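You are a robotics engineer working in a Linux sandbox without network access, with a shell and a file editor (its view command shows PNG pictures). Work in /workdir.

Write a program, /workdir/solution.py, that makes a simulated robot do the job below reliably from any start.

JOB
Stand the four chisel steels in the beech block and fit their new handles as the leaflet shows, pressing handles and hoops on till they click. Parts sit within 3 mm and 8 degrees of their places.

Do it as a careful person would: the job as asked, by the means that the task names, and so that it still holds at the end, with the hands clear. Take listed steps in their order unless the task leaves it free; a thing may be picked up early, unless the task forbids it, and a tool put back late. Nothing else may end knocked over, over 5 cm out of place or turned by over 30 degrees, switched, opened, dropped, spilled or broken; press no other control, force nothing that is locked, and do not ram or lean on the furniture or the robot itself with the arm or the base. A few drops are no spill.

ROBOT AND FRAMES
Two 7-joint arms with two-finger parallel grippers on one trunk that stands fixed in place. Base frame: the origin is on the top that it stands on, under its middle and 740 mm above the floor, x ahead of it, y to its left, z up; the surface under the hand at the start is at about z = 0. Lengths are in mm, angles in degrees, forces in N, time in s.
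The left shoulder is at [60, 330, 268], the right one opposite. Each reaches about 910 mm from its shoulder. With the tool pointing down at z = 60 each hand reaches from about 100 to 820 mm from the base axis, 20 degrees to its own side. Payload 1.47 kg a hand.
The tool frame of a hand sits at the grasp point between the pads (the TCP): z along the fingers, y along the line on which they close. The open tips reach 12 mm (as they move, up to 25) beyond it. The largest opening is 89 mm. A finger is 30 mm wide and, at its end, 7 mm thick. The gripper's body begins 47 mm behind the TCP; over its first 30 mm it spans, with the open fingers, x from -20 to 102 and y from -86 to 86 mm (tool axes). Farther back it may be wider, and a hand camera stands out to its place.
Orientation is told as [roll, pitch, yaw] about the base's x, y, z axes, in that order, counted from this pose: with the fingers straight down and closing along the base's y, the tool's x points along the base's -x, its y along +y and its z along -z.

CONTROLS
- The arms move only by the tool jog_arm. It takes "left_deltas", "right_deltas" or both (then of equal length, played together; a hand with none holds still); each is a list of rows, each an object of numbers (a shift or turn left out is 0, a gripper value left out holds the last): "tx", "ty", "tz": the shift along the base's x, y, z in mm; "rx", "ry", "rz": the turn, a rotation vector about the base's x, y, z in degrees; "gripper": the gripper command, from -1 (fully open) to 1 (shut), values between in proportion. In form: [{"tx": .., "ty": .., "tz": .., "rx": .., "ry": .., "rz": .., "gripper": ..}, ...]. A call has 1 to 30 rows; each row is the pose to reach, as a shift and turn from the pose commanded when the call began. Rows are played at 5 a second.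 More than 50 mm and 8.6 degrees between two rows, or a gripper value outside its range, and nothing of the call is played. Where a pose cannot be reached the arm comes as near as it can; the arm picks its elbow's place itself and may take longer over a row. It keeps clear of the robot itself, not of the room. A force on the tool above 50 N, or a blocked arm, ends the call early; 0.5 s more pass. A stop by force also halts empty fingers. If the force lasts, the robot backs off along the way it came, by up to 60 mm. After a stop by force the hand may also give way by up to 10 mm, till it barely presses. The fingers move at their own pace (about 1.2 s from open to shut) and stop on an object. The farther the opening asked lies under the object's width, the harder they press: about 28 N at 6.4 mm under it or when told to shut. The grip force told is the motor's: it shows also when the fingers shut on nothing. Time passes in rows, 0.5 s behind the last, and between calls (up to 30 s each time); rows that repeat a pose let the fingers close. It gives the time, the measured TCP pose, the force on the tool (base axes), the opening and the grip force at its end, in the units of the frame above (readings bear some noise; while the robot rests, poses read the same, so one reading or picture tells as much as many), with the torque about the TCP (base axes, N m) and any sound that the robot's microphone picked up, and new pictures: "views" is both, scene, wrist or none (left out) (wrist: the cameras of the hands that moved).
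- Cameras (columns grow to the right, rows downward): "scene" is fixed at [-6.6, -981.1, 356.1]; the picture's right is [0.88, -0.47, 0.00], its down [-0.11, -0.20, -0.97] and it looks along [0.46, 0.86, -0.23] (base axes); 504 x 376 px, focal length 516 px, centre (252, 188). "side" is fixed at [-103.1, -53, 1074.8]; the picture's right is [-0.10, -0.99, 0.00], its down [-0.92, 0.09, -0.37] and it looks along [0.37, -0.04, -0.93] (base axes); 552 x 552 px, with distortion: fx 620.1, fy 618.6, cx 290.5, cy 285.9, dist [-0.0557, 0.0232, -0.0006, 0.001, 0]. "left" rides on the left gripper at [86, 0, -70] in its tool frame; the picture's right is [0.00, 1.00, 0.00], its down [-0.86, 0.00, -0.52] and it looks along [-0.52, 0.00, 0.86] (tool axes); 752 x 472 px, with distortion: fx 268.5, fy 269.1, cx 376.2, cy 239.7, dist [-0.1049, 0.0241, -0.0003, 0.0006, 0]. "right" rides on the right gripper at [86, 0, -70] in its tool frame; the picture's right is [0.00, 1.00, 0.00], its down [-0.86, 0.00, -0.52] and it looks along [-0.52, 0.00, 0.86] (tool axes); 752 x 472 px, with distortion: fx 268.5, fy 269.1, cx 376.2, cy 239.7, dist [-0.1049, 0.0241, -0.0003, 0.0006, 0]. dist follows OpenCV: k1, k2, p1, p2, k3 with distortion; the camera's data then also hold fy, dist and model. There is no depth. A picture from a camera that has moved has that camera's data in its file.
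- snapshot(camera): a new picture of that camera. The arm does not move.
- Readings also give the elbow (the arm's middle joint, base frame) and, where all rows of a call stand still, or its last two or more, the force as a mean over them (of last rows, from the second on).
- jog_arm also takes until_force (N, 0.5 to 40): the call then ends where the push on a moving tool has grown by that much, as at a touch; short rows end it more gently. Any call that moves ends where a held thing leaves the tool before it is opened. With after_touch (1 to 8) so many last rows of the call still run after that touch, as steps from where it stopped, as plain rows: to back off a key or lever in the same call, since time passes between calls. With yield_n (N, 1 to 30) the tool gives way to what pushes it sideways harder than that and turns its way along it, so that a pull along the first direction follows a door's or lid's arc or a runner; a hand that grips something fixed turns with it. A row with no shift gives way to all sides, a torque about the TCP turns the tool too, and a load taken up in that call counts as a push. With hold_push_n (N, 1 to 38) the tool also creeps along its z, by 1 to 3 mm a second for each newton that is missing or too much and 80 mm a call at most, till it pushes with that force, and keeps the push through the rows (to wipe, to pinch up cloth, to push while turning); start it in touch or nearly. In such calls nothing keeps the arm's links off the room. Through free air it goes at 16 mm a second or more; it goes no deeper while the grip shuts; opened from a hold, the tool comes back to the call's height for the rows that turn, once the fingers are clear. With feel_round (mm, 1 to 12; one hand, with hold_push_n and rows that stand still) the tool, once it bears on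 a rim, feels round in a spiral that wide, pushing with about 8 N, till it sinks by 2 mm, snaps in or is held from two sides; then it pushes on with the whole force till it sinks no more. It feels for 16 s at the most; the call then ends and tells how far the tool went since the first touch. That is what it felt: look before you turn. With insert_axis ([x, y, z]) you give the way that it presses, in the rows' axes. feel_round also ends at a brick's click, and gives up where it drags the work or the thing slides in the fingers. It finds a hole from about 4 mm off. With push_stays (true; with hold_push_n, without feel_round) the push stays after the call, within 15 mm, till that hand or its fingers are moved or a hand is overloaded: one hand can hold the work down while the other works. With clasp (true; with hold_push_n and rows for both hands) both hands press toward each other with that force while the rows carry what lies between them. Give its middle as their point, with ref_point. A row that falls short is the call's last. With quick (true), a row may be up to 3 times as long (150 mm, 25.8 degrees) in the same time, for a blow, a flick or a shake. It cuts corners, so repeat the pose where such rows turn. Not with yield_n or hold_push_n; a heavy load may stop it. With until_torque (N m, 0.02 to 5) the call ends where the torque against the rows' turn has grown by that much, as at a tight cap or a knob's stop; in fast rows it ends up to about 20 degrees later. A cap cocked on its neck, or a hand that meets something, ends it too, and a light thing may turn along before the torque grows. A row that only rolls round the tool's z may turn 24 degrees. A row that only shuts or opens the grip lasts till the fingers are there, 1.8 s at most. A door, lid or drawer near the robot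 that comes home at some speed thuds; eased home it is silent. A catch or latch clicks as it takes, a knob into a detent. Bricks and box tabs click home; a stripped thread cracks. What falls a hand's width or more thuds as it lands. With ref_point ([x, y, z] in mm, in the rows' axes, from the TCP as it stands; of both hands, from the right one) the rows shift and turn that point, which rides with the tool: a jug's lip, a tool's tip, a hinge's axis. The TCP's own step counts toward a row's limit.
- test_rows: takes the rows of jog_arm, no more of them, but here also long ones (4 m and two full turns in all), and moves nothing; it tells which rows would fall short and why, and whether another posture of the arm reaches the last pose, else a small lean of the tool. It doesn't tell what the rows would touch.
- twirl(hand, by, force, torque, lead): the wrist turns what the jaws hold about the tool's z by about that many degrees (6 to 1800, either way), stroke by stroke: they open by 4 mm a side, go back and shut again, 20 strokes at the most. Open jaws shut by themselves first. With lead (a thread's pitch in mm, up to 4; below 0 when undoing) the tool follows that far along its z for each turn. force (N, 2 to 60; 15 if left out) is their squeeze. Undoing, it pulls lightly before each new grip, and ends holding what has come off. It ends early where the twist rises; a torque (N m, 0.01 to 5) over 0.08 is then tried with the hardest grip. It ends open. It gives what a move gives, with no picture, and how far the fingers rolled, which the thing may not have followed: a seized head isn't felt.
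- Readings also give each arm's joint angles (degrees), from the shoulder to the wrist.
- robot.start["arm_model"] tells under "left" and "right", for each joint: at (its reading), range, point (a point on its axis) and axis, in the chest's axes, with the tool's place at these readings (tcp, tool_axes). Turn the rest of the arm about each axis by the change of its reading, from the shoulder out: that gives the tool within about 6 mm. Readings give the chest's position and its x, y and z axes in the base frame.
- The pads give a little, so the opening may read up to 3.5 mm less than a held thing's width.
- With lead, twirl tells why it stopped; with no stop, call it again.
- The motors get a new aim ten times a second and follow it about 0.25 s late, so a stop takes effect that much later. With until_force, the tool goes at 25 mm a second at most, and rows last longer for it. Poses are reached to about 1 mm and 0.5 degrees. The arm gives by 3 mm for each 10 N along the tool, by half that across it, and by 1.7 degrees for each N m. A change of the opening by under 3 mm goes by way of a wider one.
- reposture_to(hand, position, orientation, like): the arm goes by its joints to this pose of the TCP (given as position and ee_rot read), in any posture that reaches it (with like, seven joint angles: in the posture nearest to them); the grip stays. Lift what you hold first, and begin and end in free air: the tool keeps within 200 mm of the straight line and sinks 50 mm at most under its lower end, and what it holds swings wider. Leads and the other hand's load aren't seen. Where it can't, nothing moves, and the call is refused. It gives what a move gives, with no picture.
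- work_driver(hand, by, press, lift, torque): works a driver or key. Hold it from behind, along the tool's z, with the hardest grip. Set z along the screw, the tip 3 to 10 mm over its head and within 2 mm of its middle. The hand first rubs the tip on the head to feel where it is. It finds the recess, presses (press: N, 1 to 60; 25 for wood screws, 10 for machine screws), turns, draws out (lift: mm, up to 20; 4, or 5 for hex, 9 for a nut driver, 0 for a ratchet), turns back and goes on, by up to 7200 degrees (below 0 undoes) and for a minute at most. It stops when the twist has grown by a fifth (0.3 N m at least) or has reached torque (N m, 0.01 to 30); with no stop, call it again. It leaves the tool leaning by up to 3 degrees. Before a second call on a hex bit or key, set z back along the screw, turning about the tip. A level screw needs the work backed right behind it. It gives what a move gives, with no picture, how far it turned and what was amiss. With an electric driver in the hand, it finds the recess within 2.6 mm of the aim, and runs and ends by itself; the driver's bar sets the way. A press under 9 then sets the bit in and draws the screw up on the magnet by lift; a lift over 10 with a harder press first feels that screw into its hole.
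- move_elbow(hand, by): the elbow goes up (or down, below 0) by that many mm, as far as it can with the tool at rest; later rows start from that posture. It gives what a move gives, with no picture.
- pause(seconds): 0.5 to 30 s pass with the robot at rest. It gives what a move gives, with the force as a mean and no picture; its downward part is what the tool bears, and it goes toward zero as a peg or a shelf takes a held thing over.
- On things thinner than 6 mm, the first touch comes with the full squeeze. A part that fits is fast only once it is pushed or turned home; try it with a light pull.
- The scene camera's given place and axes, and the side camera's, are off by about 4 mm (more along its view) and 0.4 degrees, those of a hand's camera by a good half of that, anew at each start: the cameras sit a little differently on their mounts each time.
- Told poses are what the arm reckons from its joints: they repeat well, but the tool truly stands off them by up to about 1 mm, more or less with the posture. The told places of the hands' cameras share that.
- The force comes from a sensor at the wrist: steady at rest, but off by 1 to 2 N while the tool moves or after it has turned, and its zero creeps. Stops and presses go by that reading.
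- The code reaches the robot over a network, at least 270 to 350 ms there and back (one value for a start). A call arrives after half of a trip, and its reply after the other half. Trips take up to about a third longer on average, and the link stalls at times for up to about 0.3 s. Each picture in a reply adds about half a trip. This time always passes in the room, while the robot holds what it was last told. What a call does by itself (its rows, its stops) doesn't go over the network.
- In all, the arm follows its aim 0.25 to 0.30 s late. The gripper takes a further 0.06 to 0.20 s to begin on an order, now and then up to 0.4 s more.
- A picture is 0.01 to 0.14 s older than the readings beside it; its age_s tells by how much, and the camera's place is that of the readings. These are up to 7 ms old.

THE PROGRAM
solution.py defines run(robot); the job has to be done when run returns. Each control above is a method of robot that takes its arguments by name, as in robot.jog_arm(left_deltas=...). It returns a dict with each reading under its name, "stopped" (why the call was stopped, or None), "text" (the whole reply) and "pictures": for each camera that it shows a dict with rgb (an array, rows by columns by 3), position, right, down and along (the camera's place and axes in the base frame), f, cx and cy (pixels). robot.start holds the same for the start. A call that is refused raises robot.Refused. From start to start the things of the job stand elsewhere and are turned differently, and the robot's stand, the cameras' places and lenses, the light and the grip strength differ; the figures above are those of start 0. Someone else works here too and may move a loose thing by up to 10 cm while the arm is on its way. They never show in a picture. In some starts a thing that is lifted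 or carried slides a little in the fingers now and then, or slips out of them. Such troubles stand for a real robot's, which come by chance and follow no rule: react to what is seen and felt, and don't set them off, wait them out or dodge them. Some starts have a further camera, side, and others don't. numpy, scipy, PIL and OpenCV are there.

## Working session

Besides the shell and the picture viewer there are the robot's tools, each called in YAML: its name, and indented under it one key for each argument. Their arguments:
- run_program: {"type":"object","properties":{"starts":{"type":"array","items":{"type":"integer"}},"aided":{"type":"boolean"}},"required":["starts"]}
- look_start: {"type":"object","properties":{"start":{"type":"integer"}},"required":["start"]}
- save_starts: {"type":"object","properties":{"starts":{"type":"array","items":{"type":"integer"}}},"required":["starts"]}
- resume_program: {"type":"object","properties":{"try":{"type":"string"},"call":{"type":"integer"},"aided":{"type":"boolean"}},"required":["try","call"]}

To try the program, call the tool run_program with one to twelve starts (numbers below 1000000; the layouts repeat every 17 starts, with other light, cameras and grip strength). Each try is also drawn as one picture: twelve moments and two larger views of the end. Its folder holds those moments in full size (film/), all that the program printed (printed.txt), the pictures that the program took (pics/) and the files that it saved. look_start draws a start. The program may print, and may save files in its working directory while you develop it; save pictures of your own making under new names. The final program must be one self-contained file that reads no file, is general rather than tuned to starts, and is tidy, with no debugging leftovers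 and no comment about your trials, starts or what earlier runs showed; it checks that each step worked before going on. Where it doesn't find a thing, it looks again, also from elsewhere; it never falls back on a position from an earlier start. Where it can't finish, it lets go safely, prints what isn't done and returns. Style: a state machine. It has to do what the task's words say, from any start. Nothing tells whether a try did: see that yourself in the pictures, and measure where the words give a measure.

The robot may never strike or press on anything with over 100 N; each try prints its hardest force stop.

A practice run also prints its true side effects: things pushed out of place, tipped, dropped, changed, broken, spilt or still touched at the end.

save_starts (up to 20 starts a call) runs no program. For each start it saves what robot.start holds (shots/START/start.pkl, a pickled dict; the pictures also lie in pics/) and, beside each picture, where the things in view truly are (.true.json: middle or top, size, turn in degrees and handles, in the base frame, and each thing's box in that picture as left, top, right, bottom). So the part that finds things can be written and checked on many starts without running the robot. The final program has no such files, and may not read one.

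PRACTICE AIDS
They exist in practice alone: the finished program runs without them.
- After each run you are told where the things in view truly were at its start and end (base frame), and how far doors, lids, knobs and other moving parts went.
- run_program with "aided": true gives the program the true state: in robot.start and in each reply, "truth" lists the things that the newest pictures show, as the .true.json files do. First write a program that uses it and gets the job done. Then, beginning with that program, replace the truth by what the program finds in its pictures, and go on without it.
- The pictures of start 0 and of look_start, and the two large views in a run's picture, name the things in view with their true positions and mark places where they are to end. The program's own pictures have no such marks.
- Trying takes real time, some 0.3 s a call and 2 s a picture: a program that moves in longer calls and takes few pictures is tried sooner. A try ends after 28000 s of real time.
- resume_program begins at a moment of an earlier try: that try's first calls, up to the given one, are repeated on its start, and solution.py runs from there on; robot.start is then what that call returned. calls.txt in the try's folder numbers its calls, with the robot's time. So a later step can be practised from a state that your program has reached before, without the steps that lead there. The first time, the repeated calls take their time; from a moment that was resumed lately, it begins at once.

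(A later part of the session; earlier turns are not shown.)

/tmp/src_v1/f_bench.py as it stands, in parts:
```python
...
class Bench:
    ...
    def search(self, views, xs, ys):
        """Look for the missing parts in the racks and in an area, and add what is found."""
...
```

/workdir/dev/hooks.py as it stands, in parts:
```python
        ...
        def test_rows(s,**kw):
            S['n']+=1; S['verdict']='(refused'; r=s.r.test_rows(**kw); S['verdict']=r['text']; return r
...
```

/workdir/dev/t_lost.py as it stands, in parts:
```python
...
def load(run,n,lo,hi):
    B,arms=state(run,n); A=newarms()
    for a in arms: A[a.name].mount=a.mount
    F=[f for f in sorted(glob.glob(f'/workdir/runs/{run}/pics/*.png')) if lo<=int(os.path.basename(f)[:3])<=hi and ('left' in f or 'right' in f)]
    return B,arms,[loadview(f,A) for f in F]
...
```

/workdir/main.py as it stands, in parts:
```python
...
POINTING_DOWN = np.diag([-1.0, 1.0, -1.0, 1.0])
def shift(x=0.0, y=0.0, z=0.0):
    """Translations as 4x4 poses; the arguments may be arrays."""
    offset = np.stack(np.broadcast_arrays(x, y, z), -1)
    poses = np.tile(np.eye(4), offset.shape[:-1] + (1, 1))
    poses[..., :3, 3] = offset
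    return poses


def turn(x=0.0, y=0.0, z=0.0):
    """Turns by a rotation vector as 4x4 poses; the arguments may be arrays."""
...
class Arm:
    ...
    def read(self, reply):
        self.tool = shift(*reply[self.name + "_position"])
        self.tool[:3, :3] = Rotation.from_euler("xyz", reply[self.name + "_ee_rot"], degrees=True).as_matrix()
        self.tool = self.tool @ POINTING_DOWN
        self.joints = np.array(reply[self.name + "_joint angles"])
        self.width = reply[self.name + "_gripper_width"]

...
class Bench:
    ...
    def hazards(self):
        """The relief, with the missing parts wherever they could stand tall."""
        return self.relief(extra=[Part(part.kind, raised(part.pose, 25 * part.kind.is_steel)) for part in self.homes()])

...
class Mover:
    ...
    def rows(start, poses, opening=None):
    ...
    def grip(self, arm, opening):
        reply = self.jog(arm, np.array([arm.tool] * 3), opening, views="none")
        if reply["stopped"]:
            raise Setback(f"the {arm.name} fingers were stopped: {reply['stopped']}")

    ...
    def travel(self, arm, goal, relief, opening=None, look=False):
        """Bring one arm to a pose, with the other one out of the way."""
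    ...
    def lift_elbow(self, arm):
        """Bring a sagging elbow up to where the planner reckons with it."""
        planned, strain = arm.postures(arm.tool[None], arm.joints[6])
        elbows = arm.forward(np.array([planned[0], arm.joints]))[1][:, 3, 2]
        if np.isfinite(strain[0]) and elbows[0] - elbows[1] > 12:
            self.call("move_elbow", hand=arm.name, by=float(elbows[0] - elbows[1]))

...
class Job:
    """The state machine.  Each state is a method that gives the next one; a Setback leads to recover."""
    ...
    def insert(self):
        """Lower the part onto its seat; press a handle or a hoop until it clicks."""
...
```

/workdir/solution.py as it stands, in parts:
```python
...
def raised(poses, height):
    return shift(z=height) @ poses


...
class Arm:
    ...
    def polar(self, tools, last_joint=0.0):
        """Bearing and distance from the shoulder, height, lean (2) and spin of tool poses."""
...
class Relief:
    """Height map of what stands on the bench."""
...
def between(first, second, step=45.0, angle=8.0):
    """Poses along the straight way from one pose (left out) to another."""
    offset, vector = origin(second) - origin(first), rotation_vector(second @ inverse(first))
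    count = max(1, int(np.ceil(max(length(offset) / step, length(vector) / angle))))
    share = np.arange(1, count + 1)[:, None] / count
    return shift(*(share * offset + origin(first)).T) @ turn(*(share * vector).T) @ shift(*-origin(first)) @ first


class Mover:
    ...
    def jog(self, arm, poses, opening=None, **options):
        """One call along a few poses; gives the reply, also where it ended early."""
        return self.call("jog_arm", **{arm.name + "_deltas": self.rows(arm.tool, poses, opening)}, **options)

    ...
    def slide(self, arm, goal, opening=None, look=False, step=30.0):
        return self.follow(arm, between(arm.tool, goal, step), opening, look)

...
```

```bash
cd /workdir; cat runs/037_start134/out.txt; awk 'NR%9==3' runs/037_start134/verb.txt | cut -c1-420; python - <<'E'
import pickle, numpy as np
np.set_printoptions(precision=1,suppress=True,linewidth=160)
s=pickle.load(open('shots/0/start.pkl','rb'))
m=s['arm_model']['left']
for k,v in m.items(): print(k,np.array(v))
E
```

```text
right cam 0 141.99999999999997 142.0 [ 21.   18.5  44.9 108.1  32.7  54.3 -97. ]
  tilt 30 ['2/10 he other arm 31.0', '1/8 he other arm 12.0', '1/8 he other arm 12.0', '1/8 he other arm 15.0', '1/10 he other arm 4.0']
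  tilt 45 ['2/10 he other arm 13.0', '2/8 he other arm 26.0', '2/8 he other arm 20.0', '2/8 he other arm 31.0', '2/10 he other arm 20.0']
  tilt 60 ["8/11 robot's body 3.0", "9/10 robot's body 10.0", "8/8 robot's body 17.0", "8/9 robot's body 17.0", '5/10 is stretched 23.0']
  tilt 72 ['6/11 he shoulder) 15.0', "10/10 robot's body 14.0", "9/9 robot's body 9.0", "8/9 robot's body 7.0", '4/10 is stretched 4.0']
right cam 180 -38.000000000000014 142.0 [ 37.9  15.3  25.7 107.1  39.6  57.7  78.9]
  tilt 30 ["6/10 robot's body 24.0", "5/8 robot's body 14.0", "5/8 robot's body 7.0", "4/8 robot's body 16.0", "6/10 robot's body 29.0"]
  tilt 45 ["7/10 robot's body 10.0", "6/8 robot's body 5.0", "7/8 robot's body 14.0", "6/8 robot's body 18.0", '6/10 is stretched 25.0']
  tilt 60 ['6/11 he shoulder) 14.0', "9/10 robot's body 9.0", "8/8 robot's body 17.0", "8/9 robot's body 17.0", '5/10 is stretched 22.0']
  tilt 72 ["9/11 robot's body 5.0", "10/10 robot's body 13.0", "9/9 robot's body 8.0", "8/9 robot's body 7.0", '5/10 is stretched 37.0']
left cam 0 141.99999999999997 142.0 [ -0.2 -23.   33.8 137.1   5.5 102.2 168.1]
  tilt 30 ["6/10 robot's body 25.0", "4/8 robot's body 20.0", "4/8 robot's body 13.0", "4/8 robot's body 41.0", "4/10 robot's body 22.0"]
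  tilt 45 ["7/10 robot's body 11.0", "6/8 robot's body 5.0", "7/8 robot's body 14.0", "6/8 robot's body 18.0", "5/10 robot's body 11.0"]
  tilt 60 ["8/11 robot's body 3.0", "9/10 robot's body 9.0", "8/8 robot's body 17.0", "8/9 robot's body 16.0", "7/10 robot's body 8.0"]
  tilt 72 ["6/11 robot's body 9.0", "10/10 robot's body 14.0", "9/9 robot's body 8.0", "8/9 robot's body 7.0", "8/10 robot's body 12.0"]
left cam 180 -38.000000000000014 142.0 [ 27.3 -19.    9.2 137.1   0.9 101.7  -3.4]
  tilt 30 ["6/10 robot's body 25.0", "5/8 robot's body 15.0", "5/8 robot's body 8.0", "4/8 robot's body 16.0", "6/10 robot's body 29.0"]
  tilt 45 ["7/10 robot's body 11.0", "6/8 robot's body 6.0", "7/8 robot's body 15.0", "6/8 robot's body 18.0", "6/10 robot's body 21.0"]
  tilt 60 ["8/11 robot's body 3.0", "9/10 robot's body 10.0", "8/8 robot's body 17.0", "8/9 robot's body 17.0", "7/10 robot's body 9.0"]
  tilt 72 ["9/11 robot's body 6.0", "10/10 robot's body 14.0", "9/9 robot's body 9.0", "8/9 robot's body 7.0", "8/10 robot's body 13.0"]
    right hand would fall short: row 1, 2, 3, 4, 5, 6, 7, 8 (row 1: the arm would meet the other arm; short by 12.0 mm and 1.0 degrees; no clear posture reaches the last pose from here)
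    right hand would fall short: row 9, 10 (row 9: the arm would meet the robot's body; short by 10.0 mm and 0.0 degrees; no clear posture reaches the last pose from here)
    right hand would fall short: row 6, 7, 8, 9, 10 (row 6: the arm would meet the robot's body; short by 24.0 mm and 8.0 degrees; no clear posture reaches the last pose from here)
    right hand would fall short: row 6, 7, 8, 9, 10 (row 6: the arm is stretched; short by 25.0 mm and 8.0 degrees; no clear posture reaches the last pose from here)
    right hand would fall short: row 8, 9 (row 8: the arm would meet the robot's body; short by 7.0 mm and 0.0 degrees; no clear posture reaches the last pose from here)
    left hand would fall short: row 7, 8 (row 7: the arm would meet the robot's body; short by 14.0 mm and 0.0 degrees; no clear posture reaches the last pose from here)
    left hand would fall short: row 10 (row 10: the arm would meet the robot's body; short by 14.0 mm and 0.0 degrees; no clear posture reaches the last pose from here; it does with the tool turned by [-14.0, -6.0, 0.0] degrees about the base axes)
    left hand would fall short: row 7, 8, 9, 10 (row 7: the arm would meet the robot's body; short by 11.0 mm and 0.0 degrees; no clear posture reaches the last pose from here)
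    left hand would fall short: row 7, 8, 9, 10 (row 7: the arm would meet the robot's body; short by 9.0 mm and 0.0 degrees; no clear posture reaches the last pose from here)
at [  61.1  -23.6  -22.4  118.6   -8.8   83.5 -138.6]
range [[-175.  175.]
 [-116.  118.]
 [-175.  175.]
 [  -3.  181.]
 [-175.  175.]
 [ -95.  178.]
 [-175.  175.]]
point [[ 60.  330.    0. ]
 [ 60.  330.    0. ]
 [  3.3 432.6 268.6]
 [ 42.3 403.4 288. ]
 [312.  181.6 325.2]
 [312.  181.6 325.2]
 [369.  131.4 228.1]]
axis [[ 0.   0.  -1. ]
 [ 0.9  0.5  0. ]
 [ 0.2 -0.4 -0.9]
 [ 0.6  0.8 -0.2]
 [-0.7  0.7  0.1]
 [ 0.7  0.8  0. ]
 [ 0.  -0.   1. ]]
slides [False False False False False False False]
tcp [368.9 131.4  78.3]
tool_axes [[-1. -0.  0.]
 [-0.  1.  0.]
 [-0.  0. -1.]]
```

```bash
cd /workdir; cp solution.py /tmp/solution_041.py; cat > dev/probe_guard.py <<'E'
import sys,pickle,re; sys.path.insert(0,'/workdir')
import main
from main import *
def run(robot):
    class R:
        start=pickle.load(open('/workdir/shots/0/start.pkl','rb'))
        def __getattr__(s,k): return getattr(robot,k)
    J=main.Job(R()); mv=J.mover
    for a in mv.arms: a.read(robot.start)
    arm=mv.arms[0]; rel=J.bench.hazards(); out=[]
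    bearing=-35; col=arm.shoulder*(1,1,0)
    def pose(d,z,tilt,head,spin): return shift(*col)@turn(z=bearing)@shift(d,0,z)@turn(z=180+head)@turn(y=-tilt)@turn(z=spin)@POINTING_DOWN
    mv.travel(arm,pose(260,260,20,0,0),rel,89)
    for opening in (0,89,30):
        mv.grip(arm,opening)
        for tilt,head,spin,z in [(t,h,s,z) for t in (0,30,50,70,85) for h in (0,45,90,-45) for s in (0,45,90) for z in ((30,) if opening else (30,60))
                                 if not (t==0 and h) and (opening!=30 or h in(0,45) and s==0)]:
            ds=[260,200]+list(range(170,59,-10))
            way=np.array([pose(d,z,tilt,head,spin) for d in ds])
            try: t=robot.test_rows(left_deltas=mv.rows(arm.tool,way))['text']
            except robot.Refused as e: t='refused '+str(e)
            out.append((opening,arm.width,tilt,head,spin,z,ds,t))
    pickle.dump(out,open('guard.pkl','wb'))
E
cp dev/probe_guard.py solution.py; head -5 runs/041_start206/calls.txt
```

```text
1 6.0 s jog_arm
2 9.3 s reposture_to
3 9.7 s test_rows
4 11.5 s jog_arm
5 12.0 s test_rows
```

resume_program:
  try: "041_start206"
  call: 2

```text
start 206: the program ran to its end; ended at 75 s after 167 calls; force stops 0; side effects: none; picture: runs/042_start206/film.png
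truly, at the start (base frame, mm): narrow chisel steel middle [469.0, 235.0, 88.0], turned -90.0 degrees; brass ferrule middle [423.0, 69.0, 20.0], turned -119.0 degrees; medium chisel steel middle [389.0, 315.0, 88.0], turned -90.0 degrees; brass ferrule middle [462.0, 177.0, 20.0], turned 162.0 degrees; wide chisel steel middle [469.0, 315.0, 88.0], turned -90.0 degrees; brass ferrule middle [562.0, 328.0, 8.0], turned -28.0 degrees; broadest chisel steel middle [506.0, 377.0, 17.0], turned -94.0 degrees; brass ferrule middle [231.0, 63.0, 20.0], turned 144.0 degrees; ash handle middle [458.0, -448.0, 15.0], turned 175.0 degrees; steel hoop middle [414.0, -127.0, 18.0], turned -16.0 degrees; boxwood handle middle [453.0, -257.0, 69.0], turned -126.0 degrees; steel hoop middle [247.0, -43.0, 18.0], turned 125.0 degrees; stained handle middle [565.0, -251.0, 57.0], turned 45.0 degrees; steel hoop middle [523.0, -326.0, 14.0], turned -21.0 degrees; walnut handle middle [375.0, -249.0, 69.0], turned -117.0 degrees; steel hoop middle [208.0, -340.0, 14.0], turned 30.0 degrees
truly, at the end (base frame, mm): narrow chisel steel middle [469.0, 235.0, 88.0], turned -90.0 degrees; brass ferrule middle [423.0, 69.0, 20.0], turned -119.0 degrees; medium chisel steel middle [389.0, 315.0, 88.0], turned -90.0 degrees; brass ferrule middle [462.0, 177.0, 20.0], turned 162.0 degrees; wide chisel steel middle [469.0, 315.0, 88.0], turned -90.0 degrees; brass ferrule middle [562.0, 328.0, 8.0], turned -28.0 degrees; broadest chisel steel middle [506.0, 377.0, 17.0], turned -94.0 degrees; brass ferrule middle [231.0, 63.0, 20.0], turned 144.0 degrees; ash handle middle [458.0, -448.0, 15.0], turned 175.0 degrees; steel hoop middle [414.0, -127.0, 18.0], turned -16.0 degrees; boxwood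 handle middle [453.0, -257.0, 69.0], turned -126.0 degrees; steel hoop middle [247.0, -43.0, 18.0], turned 125.0 degrees; stained handle middle [565.0, -251.0, 57.0], turned 45.0 degrees; steel hoop middle [523.0, -326.0, 14.0], turned -21.0 degrees; walnut handle middle [375.0, -249.0, 69.0], turned -117.0 degrees; steel hoop middle [208.0, -340.0, 14.0], turned 30.0 degrees
```

```bash
cd /workdir; cp /tmp/solution_041.py solution.py; python - <<'E'
import pickle,re
out=pickle.load(open('runs/042_start206/guard.pkl','rb'))
print(out[0][-1][:600])
import collections
rows=collections.OrderedDict()
for op,w,tilt,head,spin,z,ds,t in out:
    m=re.search(r'row ([\d, ]+) \(row (\d+): ([^;]*); short by ([\d.]+) mm and ([\d.]+)',t)
    if not m: s='none' if 'fall' not in t else '?'
    else:
        k=int(m.group(2)); s='%3d%s'%(ds[k-1]+float(m.group(4)), ('' if "robot's body" in m.group(3) else '*')+('~' if float(m.group(5))>2 else ''))
    rows.setdefault((op,z,tilt),[]).append('%d/%d:%s'%(head,spin,s))
for k,v in rows.items(): print(k,' '.join(v))
E
```

```text
left hand would fall short: row 3, 4, 5, 6, 7, 8, 9, 10, 11, 12, 13, 14 (row 3: joint 4 at its end (1 is at the shoulder); short by 10.0 mm and 0.0 degrees; no clear posture reaches the last pose from here)
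(0, 30, 0) 0/0:180* 0/45:180* 0/90:180*
(0, 60, 0) 0/0:166* 0/45:166* 0/90:166*
(0, 30, 30) 0/0: 97 0/45: 97 0/90:108 45/0:101 45/45:116 45/90:110 90/0:134 90/45:132 90/90:176 -45/0: 98 -45/45:109 -45/90:119
(0, 60, 30) 0/0:108 0/45:105 0/90:101 45/0:100 45/45:104 45/90:104 90/0:131 90/45:121 90/90:175 -45/0:104 -45/45:105 -45/90:108
(0, 30, 50) 0/0:101 0/45:101 0/90: 99 45/0: 97 45/45:101 45/90: 97 90/0:133 90/45:129 90/90:172 -45/0:100 -45/45:100 -45/90: 99
(0, 60, 50) 0/0:110 0/45:108 0/90:104 45/0:101 45/45:102 45/90:108 90/0:132 90/45:117 90/90:157 -45/0:106 -45/45:109 -45/90:109
(0, 30, 70) 0/0:110 0/45:108 0/90:101 45/0:101 45/45:100 45/90:100 90/0:130 90/45:124 90/90:160 -45/0:106 -45/45:108 -45/90:100
(0, 60, 70) 0/0:110 0/45:108 0/90:108 45/0:103 45/45:106 45/90:109 90/0:130 90/45:124 90/90:157 -45/0:106 -45/45:110 -45/90:110
(0, 30, 85) 0/0:108 0/45:106 0/90:106 45/0:102 45/45:101 45/90:108 90/0:129 90/45:121 90/90:153 -45/0:104 -45/45:110 -45/90:110
(0, 60, 85) 0/0:108 0/45:106 0/90:108 45/0:103 45/45:108 45/90:109 90/0:129 90/45:121 90/90:153 -45/0:104 -45/45:110 -45/90:110
(89, 30, 0) 0/0:180* 0/45:180* 0/90:180*
(89, 30, 30) 0/0: 87 0/45:127 0/90:135 45/0:127 45/45:139 45/90:119 90/0:175 90/45:134 90/90:176 -45/0:119 -45/45: 87 -45/90:126
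(89, 30, 50) 0/0: 91 0/45:120 0/90:124 45/0:130 45/45:134 45/90:116 90/0:157 90/45:137 90/90:172 -45/0:124 -45/45: 86 -45/90:122
(89, 30, 70) 0/0: 89 0/45:108 0/90:111 45/0:129 45/45:129 45/90:110 90/0:151 90/45:139 90/90:160 -45/0:121 -45/45: 81 -45/90:114
(89, 30, 85) 0/0: 86 0/45: 97 0/90: 99 45/0:126 45/45:124 45/90:104 90/0:149 90/45:135 90/90:153 -45/0:117 -45/45: 76 -45/90:104
(30, 30, 0) 0/0:180*
(30, 30, 30) 0/0: 97 45/0:109
(30, 30, 50) 0/0:102 45/0:111
(30, 30, 70) 0/0:111 45/0:116
(30, 30, 85) 0/0:109 45/0:115
```

```bash
cd /workdir; python - <<'E'
s=open('dev/probe_guard.py').read()
a=s.index("    for opening in (0,89,30):")
s=s[:a]+'''    for opening in (0,28,44,66,89):
        mv.grip(arm,opening)
        for tilt,head,spin,z in [(t,h,s,z) for t in (20,30,40,52,66) for h,s in ((0,0),(25,0),(-25,0),(0,20),(25,-20),(25,20)) for z in (22,30,40,55,80)
                                 if (h,s)==(0,0) or z in (30,55) and t in (30,52)]:
            ds=[260,200]+list(range(130,75,-2))
            way=np.array([pose(d,z,tilt,head,spin) for d in ds])
            try: t=robot.test_rows(left_deltas=mv.rows(arm.tool,way))['text']
            except robot.Refused as e: t='refused '+str(e)
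            out.append((opening,arm.width,tilt,head,spin,z,ds,t))
    for tilt in (30,52):
        way=np.array([pose(d,30,tilt,0,0) for d in ds])
        out.append((-1,arm.width,tilt,0,0,30,ds,robot.test_rows(left_deltas=mv.rows(arm.tool,way,0))['text']))
    pickle.dump(out,open('guard.pkl','wb'))
'''
open('dev/probe_guard2.py','w').write(s)
E
cp dev/probe_guard2.py solution.py
```

```text
(no output)
```

resume_program:
  try: "041_start206"
  call: 2

```text
start 206: the program ran to its end; ended at 100 s after 234 calls; force stops 0; side effects: none; picture: runs/043_start206/film.png
truly, at the start (base frame, mm): narrow chisel steel middle [469.0, 235.0, 88.0], turned -90.0 degrees; brass ferrule middle [423.0, 69.0, 20.0], turned -119.0 degrees; medium chisel steel middle [389.0, 315.0, 88.0], turned -90.0 degrees; brass ferrule middle [462.0, 177.0, 20.0], turned 162.0 degrees; wide chisel steel middle [469.0, 315.0, 88.0], turned -90.0 degrees; brass ferrule middle [562.0, 328.0, 8.0], turned -28.0 degrees; broadest chisel steel middle [506.0, 377.0, 17.0], turned -94.0 degrees; brass ferrule middle [231.0, 63.0, 20.0], turned 144.0 degrees; ash handle middle [458.0, -448.0, 15.0], turned 175.0 degrees; steel hoop middle [414.0, -127.0, 18.0], turned -16.0 degrees; boxwood handle middle [453.0, -257.0, 69.0], turned -126.0 degrees; steel hoop middle [247.0, -43.0, 18.0], turned 125.0 degrees; stained handle middle [565.0, -251.0, 57.0], turned 45.0 degrees; steel hoop middle [523.0, -326.0, 14.0], turned -21.0 degrees; walnut handle middle [375.0, -249.0, 69.0], turned -117.0 degrees; steel hoop middle [208.0, -340.0, 14.0], turned 30.0 degrees
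truly, at the end (base frame, mm): narrow chisel steel middle [469.0, 235.0, 88.0], turned -90.0 degrees; brass ferrule middle [423.0, 69.0, 20.0], turned -119.0 degrees; medium chisel steel middle [389.0, 315.0, 88.0], turned -90.0 degrees; brass ferrule middle [462.0, 177.0, 20.0], turned 162.0 degrees; wide chisel steel middle [469.0, 315.0, 88.0], turned -90.0 degrees; brass ferrule middle [562.0, 328.0, 8.0], turned -28.0 degrees; broadest chisel steel middle [506.0, 377.0, 17.0], turned -94.0 degrees; brass ferrule middle [231.0, 63.0, 20.0], turned 144.0 degrees; ash handle middle [458.0, -448.0, 15.0], turned 175.0 degrees; steel hoop middle [414.0, -127.0, 18.0], turned -16.0 degrees; boxwood handle middle [453.0, -257.0, 69.0], turned -126.0 degrees; steel hoop middle [247.0, -43.0, 18.0], turned 125.0 degrees; stained handle middle [565.0, -251.0, 57.0], turned 45.0 degrees; steel hoop middle [523.0, -326.0, 14.0], turned -21.0 degrees; walnut handle middle [375.0, -249.0, 69.0], turned -117.0 degrees; steel hoop middle [208.0, -340.0, 14.0], turned 30.0 degrees
```

```bash
cd /workdir; cp /tmp/solution_041.py solution.py; cat > dev/t_guard.py <<'E'
import pickle,re,collections
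def load():
    res=[]
    for op,w,tilt,head,spin,z,ds,t in pickle.load(open('/workdir/runs/043_start206/guard.pkl','rb')):
        m=re.search(r'row ([\d, ]+) \(row (\d+): ([^;]*); short by ([\d.]+) mm and ([\d.]+)',t)
        if not m: res.append((op,tilt,head,spin,z,76,'ok')); continue
        k=int(m.group(2)); res.append((op,tilt,head,spin,z,ds[k-1]+1,'' if "robot's body" in m.group(3) else '*'))
    return res
if __name__=='__main__':
    rows=collections.OrderedDict()
    for op,tilt,head,spin,z,d,f in load(): rows.setdefault((op,tilt),[]).append(('z%d:'%z if (head,spin)==(0,0) else '%d/%d/z%d:'%(head,spin,z))+'%d%s'%(d,f))
    for k,v in rows.items(): print(k,' '.join(v))
E
python dev/t_guard.py
```

```text
(0, 20) z22:89 z30:93 z40:97 z55:101 z80:101
(0, 30) z22:89 z30:93 z40:99 z55:103 z80:103 25/0/z30:93 25/0/z55:103 -25/0/z30:95 -25/0/z55:103 0/20/z30:95 0/20/z55:103 25/-20/z30:93 25/-20/z55:103 25/20/z30:93 25/20/z55:99
(0, 40) z22:89 z30:95 z40:103 z55:105 z80:105
(0, 52) z22:89 z30:99 z40:107 z55:107 z80:107 25/0/z30:99 25/0/z55:105 -25/0/z30:99 -25/0/z55:107 0/20/z30:101 0/20/z55:107 25/-20/z30:97 25/-20/z55:105 25/20/z30:97 25/20/z55:101
(0, 66) z22:93 z30:107 z40:107 z55:107 z80:107
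(28, 20) z22:91 z30:93 z40:97 z55:101 z80:101
(28, 30) z22:89 z30:93 z40:99 z55:103 z80:103 25/0/z30:101 25/0/z55:111 -25/0/z30:97 -25/0/z55:107 0/20/z30:101 0/20/z55:109 25/-20/z30:95 25/-20/z55:105 25/20/z30:105 25/20/z55:111
(28, 40) z22:89 z30:95 z40:105 z55:105 z80:105
(28, 52) z22:89 z30:99 z40:107 z55:107 z80:107 25/0/z30:107 25/0/z55:113 -25/0/z30:103 -25/0/z55:111 0/20/z30:109 0/20/z55:111 25/-20/z30:97 25/-20/z55:111 25/20/z30:113 25/20/z55:113
(28, 66) z22:93 z30:107 z40:107 z55:107 z80:107
(44, 20) z22:89 z30:93 z40:97 z55:99 z80:99
(44, 30) z22:89 z30:93 z40:99 z55:103 z80:103 25/0/z30:103 25/0/z55:113 -25/0/z30:97 -25/0/z55:109 0/20/z30:103 0/20/z55:109 25/-20/z30:93 25/-20/z55:105 25/20/z30:111 25/20/z55:117
(44, 40) z22:87 z30:95 z40:103 z55:103 z80:103
(44, 52) z22:89 z30:99 z40:105 z55:105 z80:105 25/0/z30:109 25/0/z55:115 -25/0/z30:103 -25/0/z55:111 0/20/z30:111 0/20/z55:111 25/-20/z30:95 25/-20/z55:111 25/20/z30:117 25/20/z55:117
(44, 66) z22:93 z30:105 z40:105 z55:105 z80:105
(66, 20) z22:89 z30:89 z40:93 z55:95 z80:95
(66, 30) z22:85 z30:89 z40:97 z55:97 z80:97 25/0/z30:107 25/0/z55:113 -25/0/z30:97 -25/0/z55:105 0/20/z30:105 0/20/z55:109 25/-20/z30:91 25/-20/z55:103 25/20/z30:119 25/20/z55:123
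(66, 40) z22:85 z30:91 z40:99 z55:99 z80:99
(66, 52) z22:85 z30:95 z40:99 z55:99 z80:99 25/0/z30:113 25/0/z55:117 -25/0/z30:103 -25/0/z55:109 0/20/z30:109 0/20/z55:109 25/-20/z30:91 25/-20/z55:107 25/20/z30:121 25/20/z55:121
(66, 66) z22:89 z30:99 z40:99 z55:99 z80:99
(89, 20) z22:89 z30:89 z40:89 z55:89 z80:87
(89, 30) z22:79 z30:85 z40:87 z55:87 z80:87 25/0/z30:107 25/0/z55:111 -25/0/z30:95 -25/0/z55:99 0/20/z30:105 0/20/z55:105 25/-20/z30:87 25/-20/z55:95 25/20/z30:125 25/20/z55:125
(89, 40) z22:79 z30:87 z40:87 z55:87 z80:87
(89, 52) z22:81 z30:87 z40:87 z55:87 z80:87 25/0/z30:111 25/0/z55:111 -25/0/z30:99 -25/0/z55:99 0/20/z30:101 0/20/z55:101 25/-20/z30:85 25/-20/z55:99 25/20/z30:121 25/20/z55:121
(89, 66) z22:83 z30:85 z40:85 z55:85 z80:85
(-1, 30) z30:85
(-1, 52) z30:87
```

```bash
cd /workdir; python - <<'E'
s=open('dev/probe_guard.py').read()
a=s.index("    arm=mv.arms[0]")
s=s[:a]+'''    rel=J.bench.hazards(); F=open('out.txt','w')
    def pose(arm,bearing,d,z,tilt,spin=0): return shift(*arm.shoulder[:2])@turn(z=bearing)@shift(d,0,z)@turn(z=180)@turn(y=-tilt)@turn(z=spin)@POINTING_DOWN
    def limit(arm,bearing,z,tilt,spin=0):
        ds=[260,200]+list(range(130,75,-2))
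        way=np.array([pose(arm,bearing,d,z,tilt,spin) for d in ds])
        try: t=robot.test_rows(**{arm.name+'_deltas':mv.rows(arm.tool,way)})['text']
        except robot.Refused as e: return 'ref'
        m=re.search(r'\\(row (\\d+): ([^;]*); short',t)
        return 'ok' if not m else '%d%s'%(ds[int(m.group(1))-1]+1,'' if "robot's body" in m.group(2) else '*'+m.group(2)[:22])
    for arm in mv.arms[::-1]:
        mv.travel(arm,pose(arm,-35*arm.side,260,260,20),rel,89)
        for opening in (0,89):
            mv.grip(arm,opening)
            print(arm.name,opening,'by bearing',' '.join('%d:%s'%(b,limit(arm,b,70,45)) for b in range(-105,106,15)),file=F)
            for tilt in (30,45):
              for spin in (0,180):
                print(arm.name,opening,tilt,spin,'by height',' '.join('%d:%s'%(z,limit(arm,-20*arm.side,z,tilt,spin)) for z in (70,100,130,160,205,240)),file=F)
    arm=mv.arms[0]; B=-70
    mv.travel(arm,pose(arm,B,130,110,35),Relief(np.zeros((0,3))),89)
    mv.slide(arm,pose(arm,B,92,70,35))
    def tell(what,r): print(what,arm.polar(arm.tool[None])[0].round(1),arm.width,r['stopped'],r['left_wrist_force'],r['text'][:260].replace('\\n',' '),file=F)
    tell('shut',mv.jog(arm,np.array([arm.tool]*3),20,views='none'))
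    tell('rest',mv.jog(arm,np.array([arm.tool]*3),views='none'))
    back=arm.tool@shift(z=-40)
    tell('back',mv.jog(arm,np.concatenate([between(arm.tool,back,8),[back]]),views='none'))
    mv.grip(arm,89); mv.slide(arm,pose(arm,B,92,70,35))
    tell('shut',mv.jog(arm,np.array([arm.tool]*3),20,views='none'))
    tell('open',mv.jog(arm,np.array([arm.tool]*3),89,views='none'))
    tell('shut',mv.jog(arm,np.array([arm.tool]*3),20,views='none'))
    up=raised(arm.tool,48)
    tell('up',mv.jog(arm,np.concatenate([between(arm.tool,up,12),[up]]),views='none'))
    back=arm.tool@shift(z=-40)
    tell('back',mv.jog(arm,np.array([back]*2),views='none'))
'''
open('dev/probe_guard3.py','w').write(s)
E
cp dev/probe_guard3.py solution.py
```

```text
(no output)
```

resume_program:
  try: "041_start206"
  call: 2

```text
start 206: the program ran to its end; ended at 125 s after 184 calls; force stops 0; side effects: none; picture: runs/044_start206/film.png
truly, at the start (base frame, mm): narrow chisel steel middle [469.0, 235.0, 88.0], turned -90.0 degrees; brass ferrule middle [423.0, 69.0, 20.0], turned -119.0 degrees; medium chisel steel middle [389.0, 315.0, 88.0], turned -90.0 degrees; brass ferrule middle [462.0, 177.0, 20.0], turned 162.0 degrees; wide chisel steel middle [469.0, 315.0, 88.0], turned -90.0 degrees; brass ferrule middle [562.0, 328.0, 8.0], turned -28.0 degrees; broadest chisel steel middle [506.0, 377.0, 17.0], turned -94.0 degrees; brass ferrule middle [231.0, 63.0, 20.0], turned 144.0 degrees; ash handle middle [458.0, -448.0, 15.0], turned 175.0 degrees; steel hoop middle [414.0, -127.0, 18.0], turned -16.0 degrees; boxwood handle middle [453.0, -257.0, 69.0], turned -126.0 degrees; steel hoop middle [247.0, -43.0, 18.0], turned 125.0 degrees;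 stained handle middle [565.0, -251.0, 57.0], turned 45.0 degrees; steel hoop middle [523.0, -326.0, 14.0], turned -21.0 degrees; walnut handle middle [375.0, -249.0, 69.0], turned -117.0 degrees; steel hoop middle [208.0, -340.0, 14.0], turned 30.0 degrees
truly, at the end (base frame, mm): narrow chisel steel middle [469.0, 235.0, 88.0], turned -90.0 degrees; brass ferrule middle [423.0, 69.0, 20.0], turned -119.0 degrees; medium chisel steel middle [389.0, 315.0, 88.0], turned -90.0 degrees; brass ferrule middle [462.0, 177.0, 20.0], turned 162.0 degrees; wide chisel steel middle [469.0, 315.0, 88.0], turned -90.0 degrees; brass ferrule middle [562.0, 328.0, 8.0], turned -28.0 degrees; broadest chisel steel middle [506.0, 377.0, 17.0], turned -94.0 degrees; brass ferrule middle [231.0, 63.0, 20.0], turned 144.0 degrees; ash handle middle [458.0, -448.0, 15.0], turned 175.0 degrees; steel hoop middle [414.0, -127.0, 18.0], turned -16.0 degrees; boxwood handle middle [453.0, -257.0, 69.0], turned -126.0 degrees; steel hoop middle [247.0, -43.0, 18.0], turned 125.0 degrees; stained handle middle [565.0, -251.0, 57.0], turned 45.0 degrees; steel hoop middle [523.0, -326.0, 14.0], turned -21.0 degrees; walnut handle middle [375.0, -249.0, 69.0], turned -117.0 degrees; steel hoop middle [208.0, -340.0, 14.0], turned 30.0 degrees
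```

```bash
cd /workdir; cp /tmp/solution_041.py solution.py; cat runs/044_start206/out.txt; cat dev/resume_sol.py; cat dev/wrapper.py; sed -n 1,200p dev/hooks.py | cut -c1-220
```

```text
right 0 by bearing -105:261 -90:91 -75:95 -60:101 -45:103 -30:107 -15:109 0:109 15:109 30:107 45:105 60:101 75:97 90:261 105:261
right 0 30 0 by height 70:105 100:105 130:93 160:93 205:87 240:81
right 0 30 180 by height 70:113 100:111 130:121 160:121 205:105 240:79
right 0 45 0 by height 70:109 100:105 130:97 160:97 205:89 240:79
right 0 45 180 by height 70:109 100:105 130:97 160:97 205:87 240:85
right 89 by bearing -105:87 -90:79 -75:81 -60:85 -45:87 -30:87 -15:87 0:83 15:85 30:87 45:87 60:85 75:81 90:261 105:261
right 89 30 0 by height 70:87 100:ok 130:ok 160:ok 205:ok 240:ok
right 89 30 180 by height 70:113 100:111 130:121 160:121 205:105 240:ok
right 89 45 0 by height 70:87 100:ok 130:ok 160:ok 205:ok 240:ok
right 89 45 180 by height 70:87 100:79 130:89 160:91 205:ok 240:ok
left 0 by bearing -105:261 -90:261 -75:97 -60:101 -45:105 -30:107 -15:109 0:109 15:109 30:107 45:103 60:101 75:95 90:91 105:261
left 0 30 0 by height 70:105 100:105 130:95 160:95 205:89 240:81
left 0 30 180 by height 70:113 100:111 130:121 160:121 205:103 240:83
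left 0 45 0 by height 70:109 100:105 130:97 160:97 205:89 240:79
left 0 45 180 by height 70:109 100:105 130:97 160:97 205:87 240:85
left 89 by bearing -105:261 -90:261 -75:81 -60:85 -45:87 -30:87 -15:87 0:83 15:87 30:87 45:87 60:85 75:81 90:79 105:85
left 89 30 0 by height 70:87 100:ok 130:ok 160:ok 205:ok 240:ok
left 89 30 180 by height 70:113 100:111 130:121 160:121 205:103 240:ok
left 89 45 0 by height 70:87 100:ok 130:ok 160:ok 205:ok 240:ok
left 89 45 180 by height 70:87 100:79 130:89 160:93 205:ok 240:ok
shut [-69.6  95.3  71.4   0.7  34.4 179. ] 20.5 None [3.0, -0.7, 2.5] t: 107.3 left_position: [93.1, 240.7, 71.4] left_ee_rot: [-0.1, -34.4, 109.4] left_wrist_force: [3.0, -0.7, 2.5] left_mean force: [2.11, 0.77, 2.4] left_wrist_torque: [-0.51, -0.37, -0.08] left_gripper_width: 20.5 left_grip_force: 1.0 left_joint angles: [49.7,
rest [-69.6  95.3  71.4   0.7  34.4 179. ] 20.5 None [3.0, -0.9, 3.0] t: 108.7 left_position: [93.1, 240.7, 71.4] left_ee_rot: [-0.1, -34.4, 109.4] left_wrist_force: [3.0, -0.9, 3.0] left_mean force: [3.01, -0.55, 2.55] left_wrist_torque: [-0.52, -0.36, -0.08] left_gripper_width: 20.5 left_grip_force: 1.2 left_joint angles: [49.
back [-7.030e+01  1.145e+02  1.029e+02  1.000e-01  3.480e+01  1.799e+02] 20.0 None [-1.2, 3.0, 1.7] t: 110.8 left_position: [98.5, 222.2, 102.9] left_ee_rot: [0.0, -34.8, 109.6] left_wrist_force: [-1.2, 3.0, 1.7] left_wrist_torque: [-0.5, -0.38, 0.01] left_gripper_width: 20.0 left_grip_force: 0.1 left_joint angles: [48.9, -30.8, 23.3, 166.3, 9.1, 77.9, -9.7]
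shut [-69.6  95.3  71.7   0.5  34.6 179.4] 20.0 None [3.6, -1.3, 2.3] t: 117.5 left_position: [93.1, 240.7, 71.7] left_ee_rot: [-0.2, -34.6, 109.9] left_wrist_force: [3.6, -1.3, 2.3] left_mean force: [2.49, 0.69, 2.17] left_wrist_torque: [-0.55, -0.41, -0.13] left_gripper_width: 20.0 left_grip_force: 1.7 left_joint angles: [49.5
open [-69.6  95.7  71.7   0.7  34.6 179.3] 88.8 None [-0.8, 2.8, 1.7] t: 120.4 left_position: [93.2, 240.3, 71.7] left_ee_rot: [-0.3, -34.6, 109.8] left_wrist_force: [-0.8, 2.8, 1.7] left_mean force: [-0.77, 2.98, 1.74] left_wrist_torque: [-0.47, -0.33, 0.03] left_gripper_width: 88.8 left_grip_force: 0.0 left_joint angles: [49.6
shut [-69.6  95.8  71.7   0.7  34.5 179.3] 19.5 None [-0.5, 2.4, 1.8] t: 122.9 left_position: [93.3, 240.2, 71.7] left_ee_rot: [-0.3, -34.5, 109.8] left_wrist_force: [-0.5, 2.4, 1.8] left_mean force: [-0.66, 2.9, 1.81] left_wrist_torque: [-0.49, -0.35, 0.01] left_gripper_width: 19.5 left_grip_force: 0.2 left_joint angles: [49.6,
up [-69.6  95.8  71.7   0.7  34.5 179.3] 19.5 None [-0.5, 2.6, 1.9] t: 124.0 left_position: [93.3, 240.2, 71.7] left_ee_rot: [-0.3, -34.5, 109.8] left_wrist_force: [-0.5, 2.6, 1.9] left_wrist_torque: [-0.52, -0.35, 0.02] left_gripper_width: 19.5 left_grip_force: 0.3 left_joint angles: [49.6, -29.6, 24.3, 171.8, 10.4, 70.9, -9.
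back [-69.8 117.9 104.6   0.6  34.5 179.5] 19.5 None [-0.9, 3.0, 1.9] t: 125.2 left_position: [100.6, 219.4, 104.6] left_ee_rot: [-0.3, -34.5, 109.8] left_wrist_force: [-0.9, 3.0, 1.9] left_wrist_torque: [-0.5, -0.36, 0.03] left_gripper_width: 19.5 left_grip_force: 0.0 left_joint angles: [48.6, -30.6, 23.4, 165.7, 8.8, 77.9, -9.
import sys,pickle,glob; sys.path.insert(0,'/workdir'); sys.path.insert(0,'/workdir/dev')
import main, hooks
RUN,STATE,*STOP=open('/workdir/dev/resume.txt').read().split()
def run(robot):
    S,log,done=hooks.install(main)
    class R:
        start=pickle.load(open('/workdir/shots/0/start.pkl','rb'))
        def __getattr__(s,k): return getattr(robot,k)
    J=main.Job(R()); st=pickle.load(open('/workdir/runs/%s/dbg/state%03d.pkl'%(RUN,int(STATE)),'rb')); B=J.bench
    K={k.name:k for k in main.STEELS+[main.FERRULE,main.HANDLE,main.HOOP]}
    B.settle(st['block'],st['board'])
    for a,m in zip(J.mover.arms,st['mounts']): a.read(robot.start); a.mount=m
    for nm,p,sc,size,fit,col in sorted(st['parts'],key=lambda r:K[r[0]].seat):
        q=main.Part(K[nm],p,sc); q.size,q.fitted,q.colour=size,fit,col; B.parts.append(q)
        if fit: B.stacks[size].append(q)
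    J.in_doubt=False; J.surveys=1; J.vain_surveys=0; J.clicks=-1
    ch=J.choose
    def choose():
        if STOP and sum(map(len,B.stacks))>=int(STOP[0]): return None
        return ch()
    J.choose=choose
    try: J.run()
    except S['Abort']: print('ABORTED')
    finally: done()
import sys; sys.path.insert(0,'/workdir'); sys.path.insert(0,'/workdir/dev')
import main, hooks
def run(robot):
    S,log,done=hooks.install(main)
    try: main.run(robot)
    except S['Abort']: print('ABORTED')
    finally: done()
"""development wrapper: logs to log.txt, saves overlays in dbg/"""
import sys,os,time,pickle,re,inspect,resource,traceback
sys.path.insert(0,'/workdir/dev')
import numpy as np, cv2
cv2.setNumThreads(1)
def install(M):
    np.set_printoptions(precision=1,suppress=True,linewidth=200)
    os.makedirs('dbg',exist_ok=True); F=open('log.txt','w',buffering=1); S=dict(n=0,t=0,k=0,truth={})
    def log(*a): print(*a,file=F)
    class Abort(BaseException): pass
    S.update(Abort=Abort,said=[],rec=[])
    def pr(*a):
        log('!!',*a,*([S['last']] if re.search('short of its goal|was stopped',a[0]) else [])); S['said'].append(re.sub(r'\d+ mm short','',a[0])[:45])
        if len(S['said'])<=5 or re.match('All|Not',a[0]): print('#%d'%S['n'],a[0][:80])
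        if S['said'].count(S['said'][-1])>=30 or len(S['said'])>60: raise Abort()
    M.print=pr
    reh=M.Mover.rehearse
    def rh(self,arm,poses):
        try: reh(self,arm,poses)
        except M.Setback: log('    REHEARSAL failed',arm.name,M.origin(poses[-1]),S['verdict'][S['verdict'].find('('):][:120],arm.joints); raise
    M.Mover.rehearse=rh
    init=M.Mover.__init__
    class Proxy:
        def __init__(s,r): s.r=r
        def __getattr__(s,k): return getattr(s.r,k)
        def test_rows(s,**kw):
            S['n']+=1; S['verdict']='(refused'; r=s.r.test_rows(**kw); S['verdict']=r['text']; return r
    M.Mover.__init__=lambda self,robot:init(self,Proxy(robot))
    def record(tag,kind,pose,views,**more):
        S['rec'].append(dict(tag=tag,n=S['n'],kind=kind.name,pose=pose,truth=S['truth'],views=[(v.arm.name,M.origin(v.told),v.tool,v.width,v.arm.mount) for v in views],**more))
    call=M.Mover.call
    def c(self,control,**kw):
        S['n']+=1
        try: r=call(self,control,**kw)
        except M.Setback as e: log(' #%d refused'%S['n'],e); raise
        S['t']=r.get('t',0); h=re.findall(r'heard[^\n]*|out of reach[^\n]*',r['text'])
        name='left' if 'left_deltas' in kw or kw.get('hand')=='left' else 'right'
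        S['last']=(name,r[name+'_joint angles'],r[name+'_position'],r[name+'_wrist_force'],[l for l in r['text'].split('\n') if ': [' not in l][:4])
        if r['stopped'] or h or 'until_force' in kw or sys._getframe(2).f_code.co_name=='take':
            log('   #%d'%S['n'],control,kw.get('until_force',''),'STOP %s'%re.sub(r'stopped in | \(\w+ hand\)|the force on the tool changed.*','',r['stopped'])[:50] if r['stopped'] else '',*h,np.array(r[name+'_position']
        if r.get('truth'): S['truth']=r['truth']
        return r
    M.Mover.call=c
    def crop(v,shape,pose,hidden):
        P,px,n,w=[i[0] for i in v.outline(shape,pose[None])]
        if hidden is not None and len(P): w=w*~hidden(P,v.eye)
        if not len(px): return None
        lo=np.clip(px.min(0)-14,0,[700,420]).astype(int); hi=np.clip(px.max(0)+14,lo+20,[752,472]).astype(int); s=min(4,420/max(hi-lo))
        im=cv2.resize(v.rgb[lo[1]:hi[1],lo[0]:hi[0],::-1],None,fx=s,fy=s,interpolation=cv2.INTER_CUBIC); im=(255*(im/255.)**.8).astype(np.uint8)
        for u in ((px[w>.2]-lo+.5)*s-.5): cv2.circle(im,(int(u[0]*16),int(u[1]*16)),12,(0,255,0),-1,cv2.LINE_AA,4)
        return im
    def save(tag,views,shape,pose,hidden,score):
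        for j,v in enumerate(views[:2]):
            im=crop(v,shape,pose,hidden)
            if im is None: continue
            cv2.putText(im,'%d %s %.2f'%(S['n'],tag,score),(2,12),0,.42,(0,0,255),1,cv2.LINE_AA); S['k']+=1
            cv2.imwrite('dbg/%03d_%03d_%s.jpg'%(S['n'],S['k'],tag),im)
    def true_near(kind,mid):
        key={'ferrule':'ferrule','handle':'handle','hoop':'hoop'}.get(kind.name,'chisel')
        T=S['truth']; T=T.get('things',[]) if isinstance(T,dict) else T
        T=[t for t in T if key in t['name']]
        if not T: return ''
        t=min(T,key=lambda t:np.linalg.norm(t['centre']-mid)); d=np.array(t['centre'])-mid
        return 'TRUE%s t%d'%(np.round(d,1),t['tilt'])+(' y%d'%t['yaw'] if kind.is_steel else '') if np.linalg.norm(d)<40 else ''
    refine=M.refine
    def rf(shape,pose,views,frame,spread,hidden=None,reach=6.0):
        p,sc=refine(shape,pose,views,frame,spread,hidden,reach); who=sys._getframe(1).f_code.co_name
        if who in('sight_slot','is_in_place') or who=='shows' and sc<.36:
            m=M.inverse(frame)@p@M.inverse(pose)@frame
            log('   ',who,'%.2f'%sc,M.origin(m),M.rotation_vector(m),*([M.origin(frame)] if who=='shows' else []))
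            if who!='is_in_place': save(who.replace('sight_',''),views,shape,p,hidden,sc)
        return p,sc
    M.refine=rf
    fh=M.find_held
    def fhd(kind,view,expected,pivot):
        p,sc=fh(kind,view,expected,pivot); m=M.inverse(pivot)@p@M.inverse(expected)@pivot
        log('    held','%.2f'%sc,M.origin(m),M.rotation_vector(m),true_near(kind,M.Part(kind,p).middle),*(['my y%.0f'%(M.heading(p[:3,0])-90)] if kind.is_steel else [])); record('held',kind,p,[view],start=expected,frame=
        return p,sc
    M.find_held=fhd
    bf=M.best_fit
    def bft(shape,starts,views,frame,spread,hidden=None,reach=6.0):
        p,sc=bf(shape,starts,views,frame,spread,hidden,reach); fr=sys._getframe(1); who=fr.f_code.co_name
        if who in('sight_chisel','check'):
            m=M.inverse(frame)@p; L=fr.f_locals; kind=L['part'].kind if who=='check' else L['stack'][-1].kind
            mid=M.Part(kind,p if who=='check' else p@M.shift(z=kind.seat)).middle
            log('   ',who,'%.2f'%sc,M.placed(M.inverse(frame),mid[None])[0],'axis',np.degrees(m[:2,2]),mid,true_near(kind,mid)); record(who,kind,p,views,frame=frame); save(who.replace('sight_',''),views,shape,p,hidden,sc
        return p,sc
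    M.best_fit=bft
    fit=M.Bench.fit
    def ft(self,part,views,relief,rivals=()):
        before=part.middle; sc=fit(self,part,views,relief,rivals)
        if sys._getframe(1).f_code.co_name=='confirm':
            log('    fit',part.kind.name,len(views),'%.2f'%sc,part.middle,'d',part.middle-before,'lean %.0f'%M.lean(part.pose),true_near(part.kind,part.middle),*(['my y%.0f'%(M.heading(part.pose[:3,0])-90)] if part.kind.
        return sc
    M.Bench.fit=ft
    ori=M.Bench.orient
    def orient(self,part,views):
        l,c=M.lean(part.pose),part.conviction; ax=part.pose[:3,2]; ori(self,part,views)
        log('    orient',part.kind.name,'lean %.0f'%M.lean(part.pose),'FLIPPED' if ax@part.pose[:3,0 if part.kind.is_steel else 2]<0 else '','conv %.2f -> %.2f'%(c,part.conviction),true_near(part.kind,part.middle)); reco
    M.Bench.orient=orient
    nm=M.Planner.next_move
    def nmv(self,*a):
        m=nm(self,*a)
        if m:
            tl=lambda T:'%+d'%((180-M.lean(T))*np.sign(T[2,0]+1e-6))
            log('    plan',m.part.kind.name,m.arm.name,'%.1f'%m.cost,'fit' if m.fits else 'PARK %s'%M.origin(m.goal),tl(m.pick),tl(m.goal@m.grasp),'w',m.width,m.opening,'z %.1f'%m.pick[2,3])
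        return m
    M.Planner.next_move=nmv
    def wrap(name):
        f=getattr(M.Job,name)
        def g(self,*a):
            if name in('recover','survey','search_nearby','let_go','finish','try_again','nudge','lay_over'): log('#%d t%.0f'%(S['n'],S['t']),name)
            if name=='locate': log('#%d t%.0f locate'%(S['n'],S['t']),self.part.kind.name,self.part.middle,'-> slot',self.size)
            if name in('survey','search_nearby','choose'):
                try: pickle.dump(dict(block=self.bench.block,board=self.bench.board,mounts=[a.mount for a in self.mover.arms],parts=[(p.kind.name,p.pose,p.score,p.size,p.fitted,p.colour) for p in self.bench.parts]),open(
                except Exception: pass
            r=f(self,*a)
            if name in('survey','search_nearby'): log('    found',' '.join('%s(%d,%d,%d)%.2f'%(p.kind.name[:3],*p.middle[:2],M.lean(p.pose),p.score) for p in self.bench.parts if not p.fitted),'missing',[k.name for k in s
            return r
        g.__name__=name; setattr(M.Job,name,g)
    for n in('survey','search_nearby','choose','locate','recover','finish','let_go','try_again','nudge','lay_over'):
        if hasattr(M.Job,n): wrap(n)
    def done():
        pickle.dump(S['rec'],open('dbg/rec.pkl','wb')); print(len(S['said'])-1,'troubles','calls',S['n'],'t %.0f'%S['t'],'cpu %.0f'%time.process_time(),'MB',resource.getrusage(0).ru_maxrss//1024)
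    return S,log,done
```

```bash
cd /workdir; awk '{print $4}' runs/041_start221/calls.txt | sed 's/jog_arm/j/;s/test_rows/T/;s/reposture_to/R/;s/move_elbow/E/' | tr -d '\n' | fold -w 100 | cat -n; ls runs/041_start221/pics | grep png | tr '\n' ' ' | sed 's/.png//g;s/_left/L/g;s/_right/R/g'
```

```text
     1	jRTjTjTjTjETjETjTjjRTjTjTjTjTjETjTjjRTjjTjTjjjjTjTjjjjTjjTjTjjjjTjTjjjjTjjTjTjjjjTjTjjjjTjTjEjTjTjjj
     2	jTjTjjjjjRTjTjjTjTjjjjjTjTjjjjjRTjETjjTjTjjjjTjTjjjjjRTjETjjTjTjjjjTjTjjjjjRTjTjjTjjTjTjTjTjTjTjjTjT
     3	jjjjTjTjjjjTjTjEjTjTjjjjTjTjjjjjjRTjETjjTjTjjjjTjTjjjjTjTjjTjTjjjjTjTjjjjTjjTjTjjjjTjTjjjjjTjjTjTjjj
     4	jTjTjjjjjTjEjTjTjjjjTjTjjjjjTjTjTjTjTjTjTjTjTjTjTjTjjjjjRTjTjTjTjTjETjTjjRTjTjTjTjTjETjTjTjjTjTjjjjT
     5	jTjjjjjTjTjjTjTjjjjTjTjjjjTjTjjTjTjjjjTjTjjjjTjTjjjRTjjETjjjjTjTjjjjjRTjTjjTjTjjjjTjTjjjjTjTjjTjTjjj
     6	jTjETjjjjTjjjjjjTjjjjjjTjTjjjjjjTjTjTjjjjjjTjTjTjTjjR000L 000R 000_scene 000_side 005L 008L 010L 013L 017L 021L 023L 029R 032R 034R 037R 039R 043R 046R 051L 055L 064L 071L 073L 077L 085L 091L 094L 097L 106L 112L 114L 116L 121L 129L 139R 142R 145R 154R 160R 165L 168L 171L 179L 185L 189R 193R 196R 203R 209R 213L 216L 219L 222L 224L 227L 229L 231L 233L 237L 244L 249L 252L 254L 258L 265L 271L 276R 279R 283R 290R 298R 300R 303R 310R 318R 321R 328R 337R 340R 347R 356R 360R 367R 370R 371R 376R 380R 384R 388R 393R 397R 406L 408L 410L 412L 415L 418L 420L 424R 426R 428R 430R 432R 435R 437R 440R 443R 450R 458R 461R 464R 471R 478R 480R 483R 491R 498R 500R 506L 515L 524R 526R 529R 536R 544R 546R 549R 556R 564R 572R 579R 581R 588R 590R 592R 600R 602R 604R 606R 
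```

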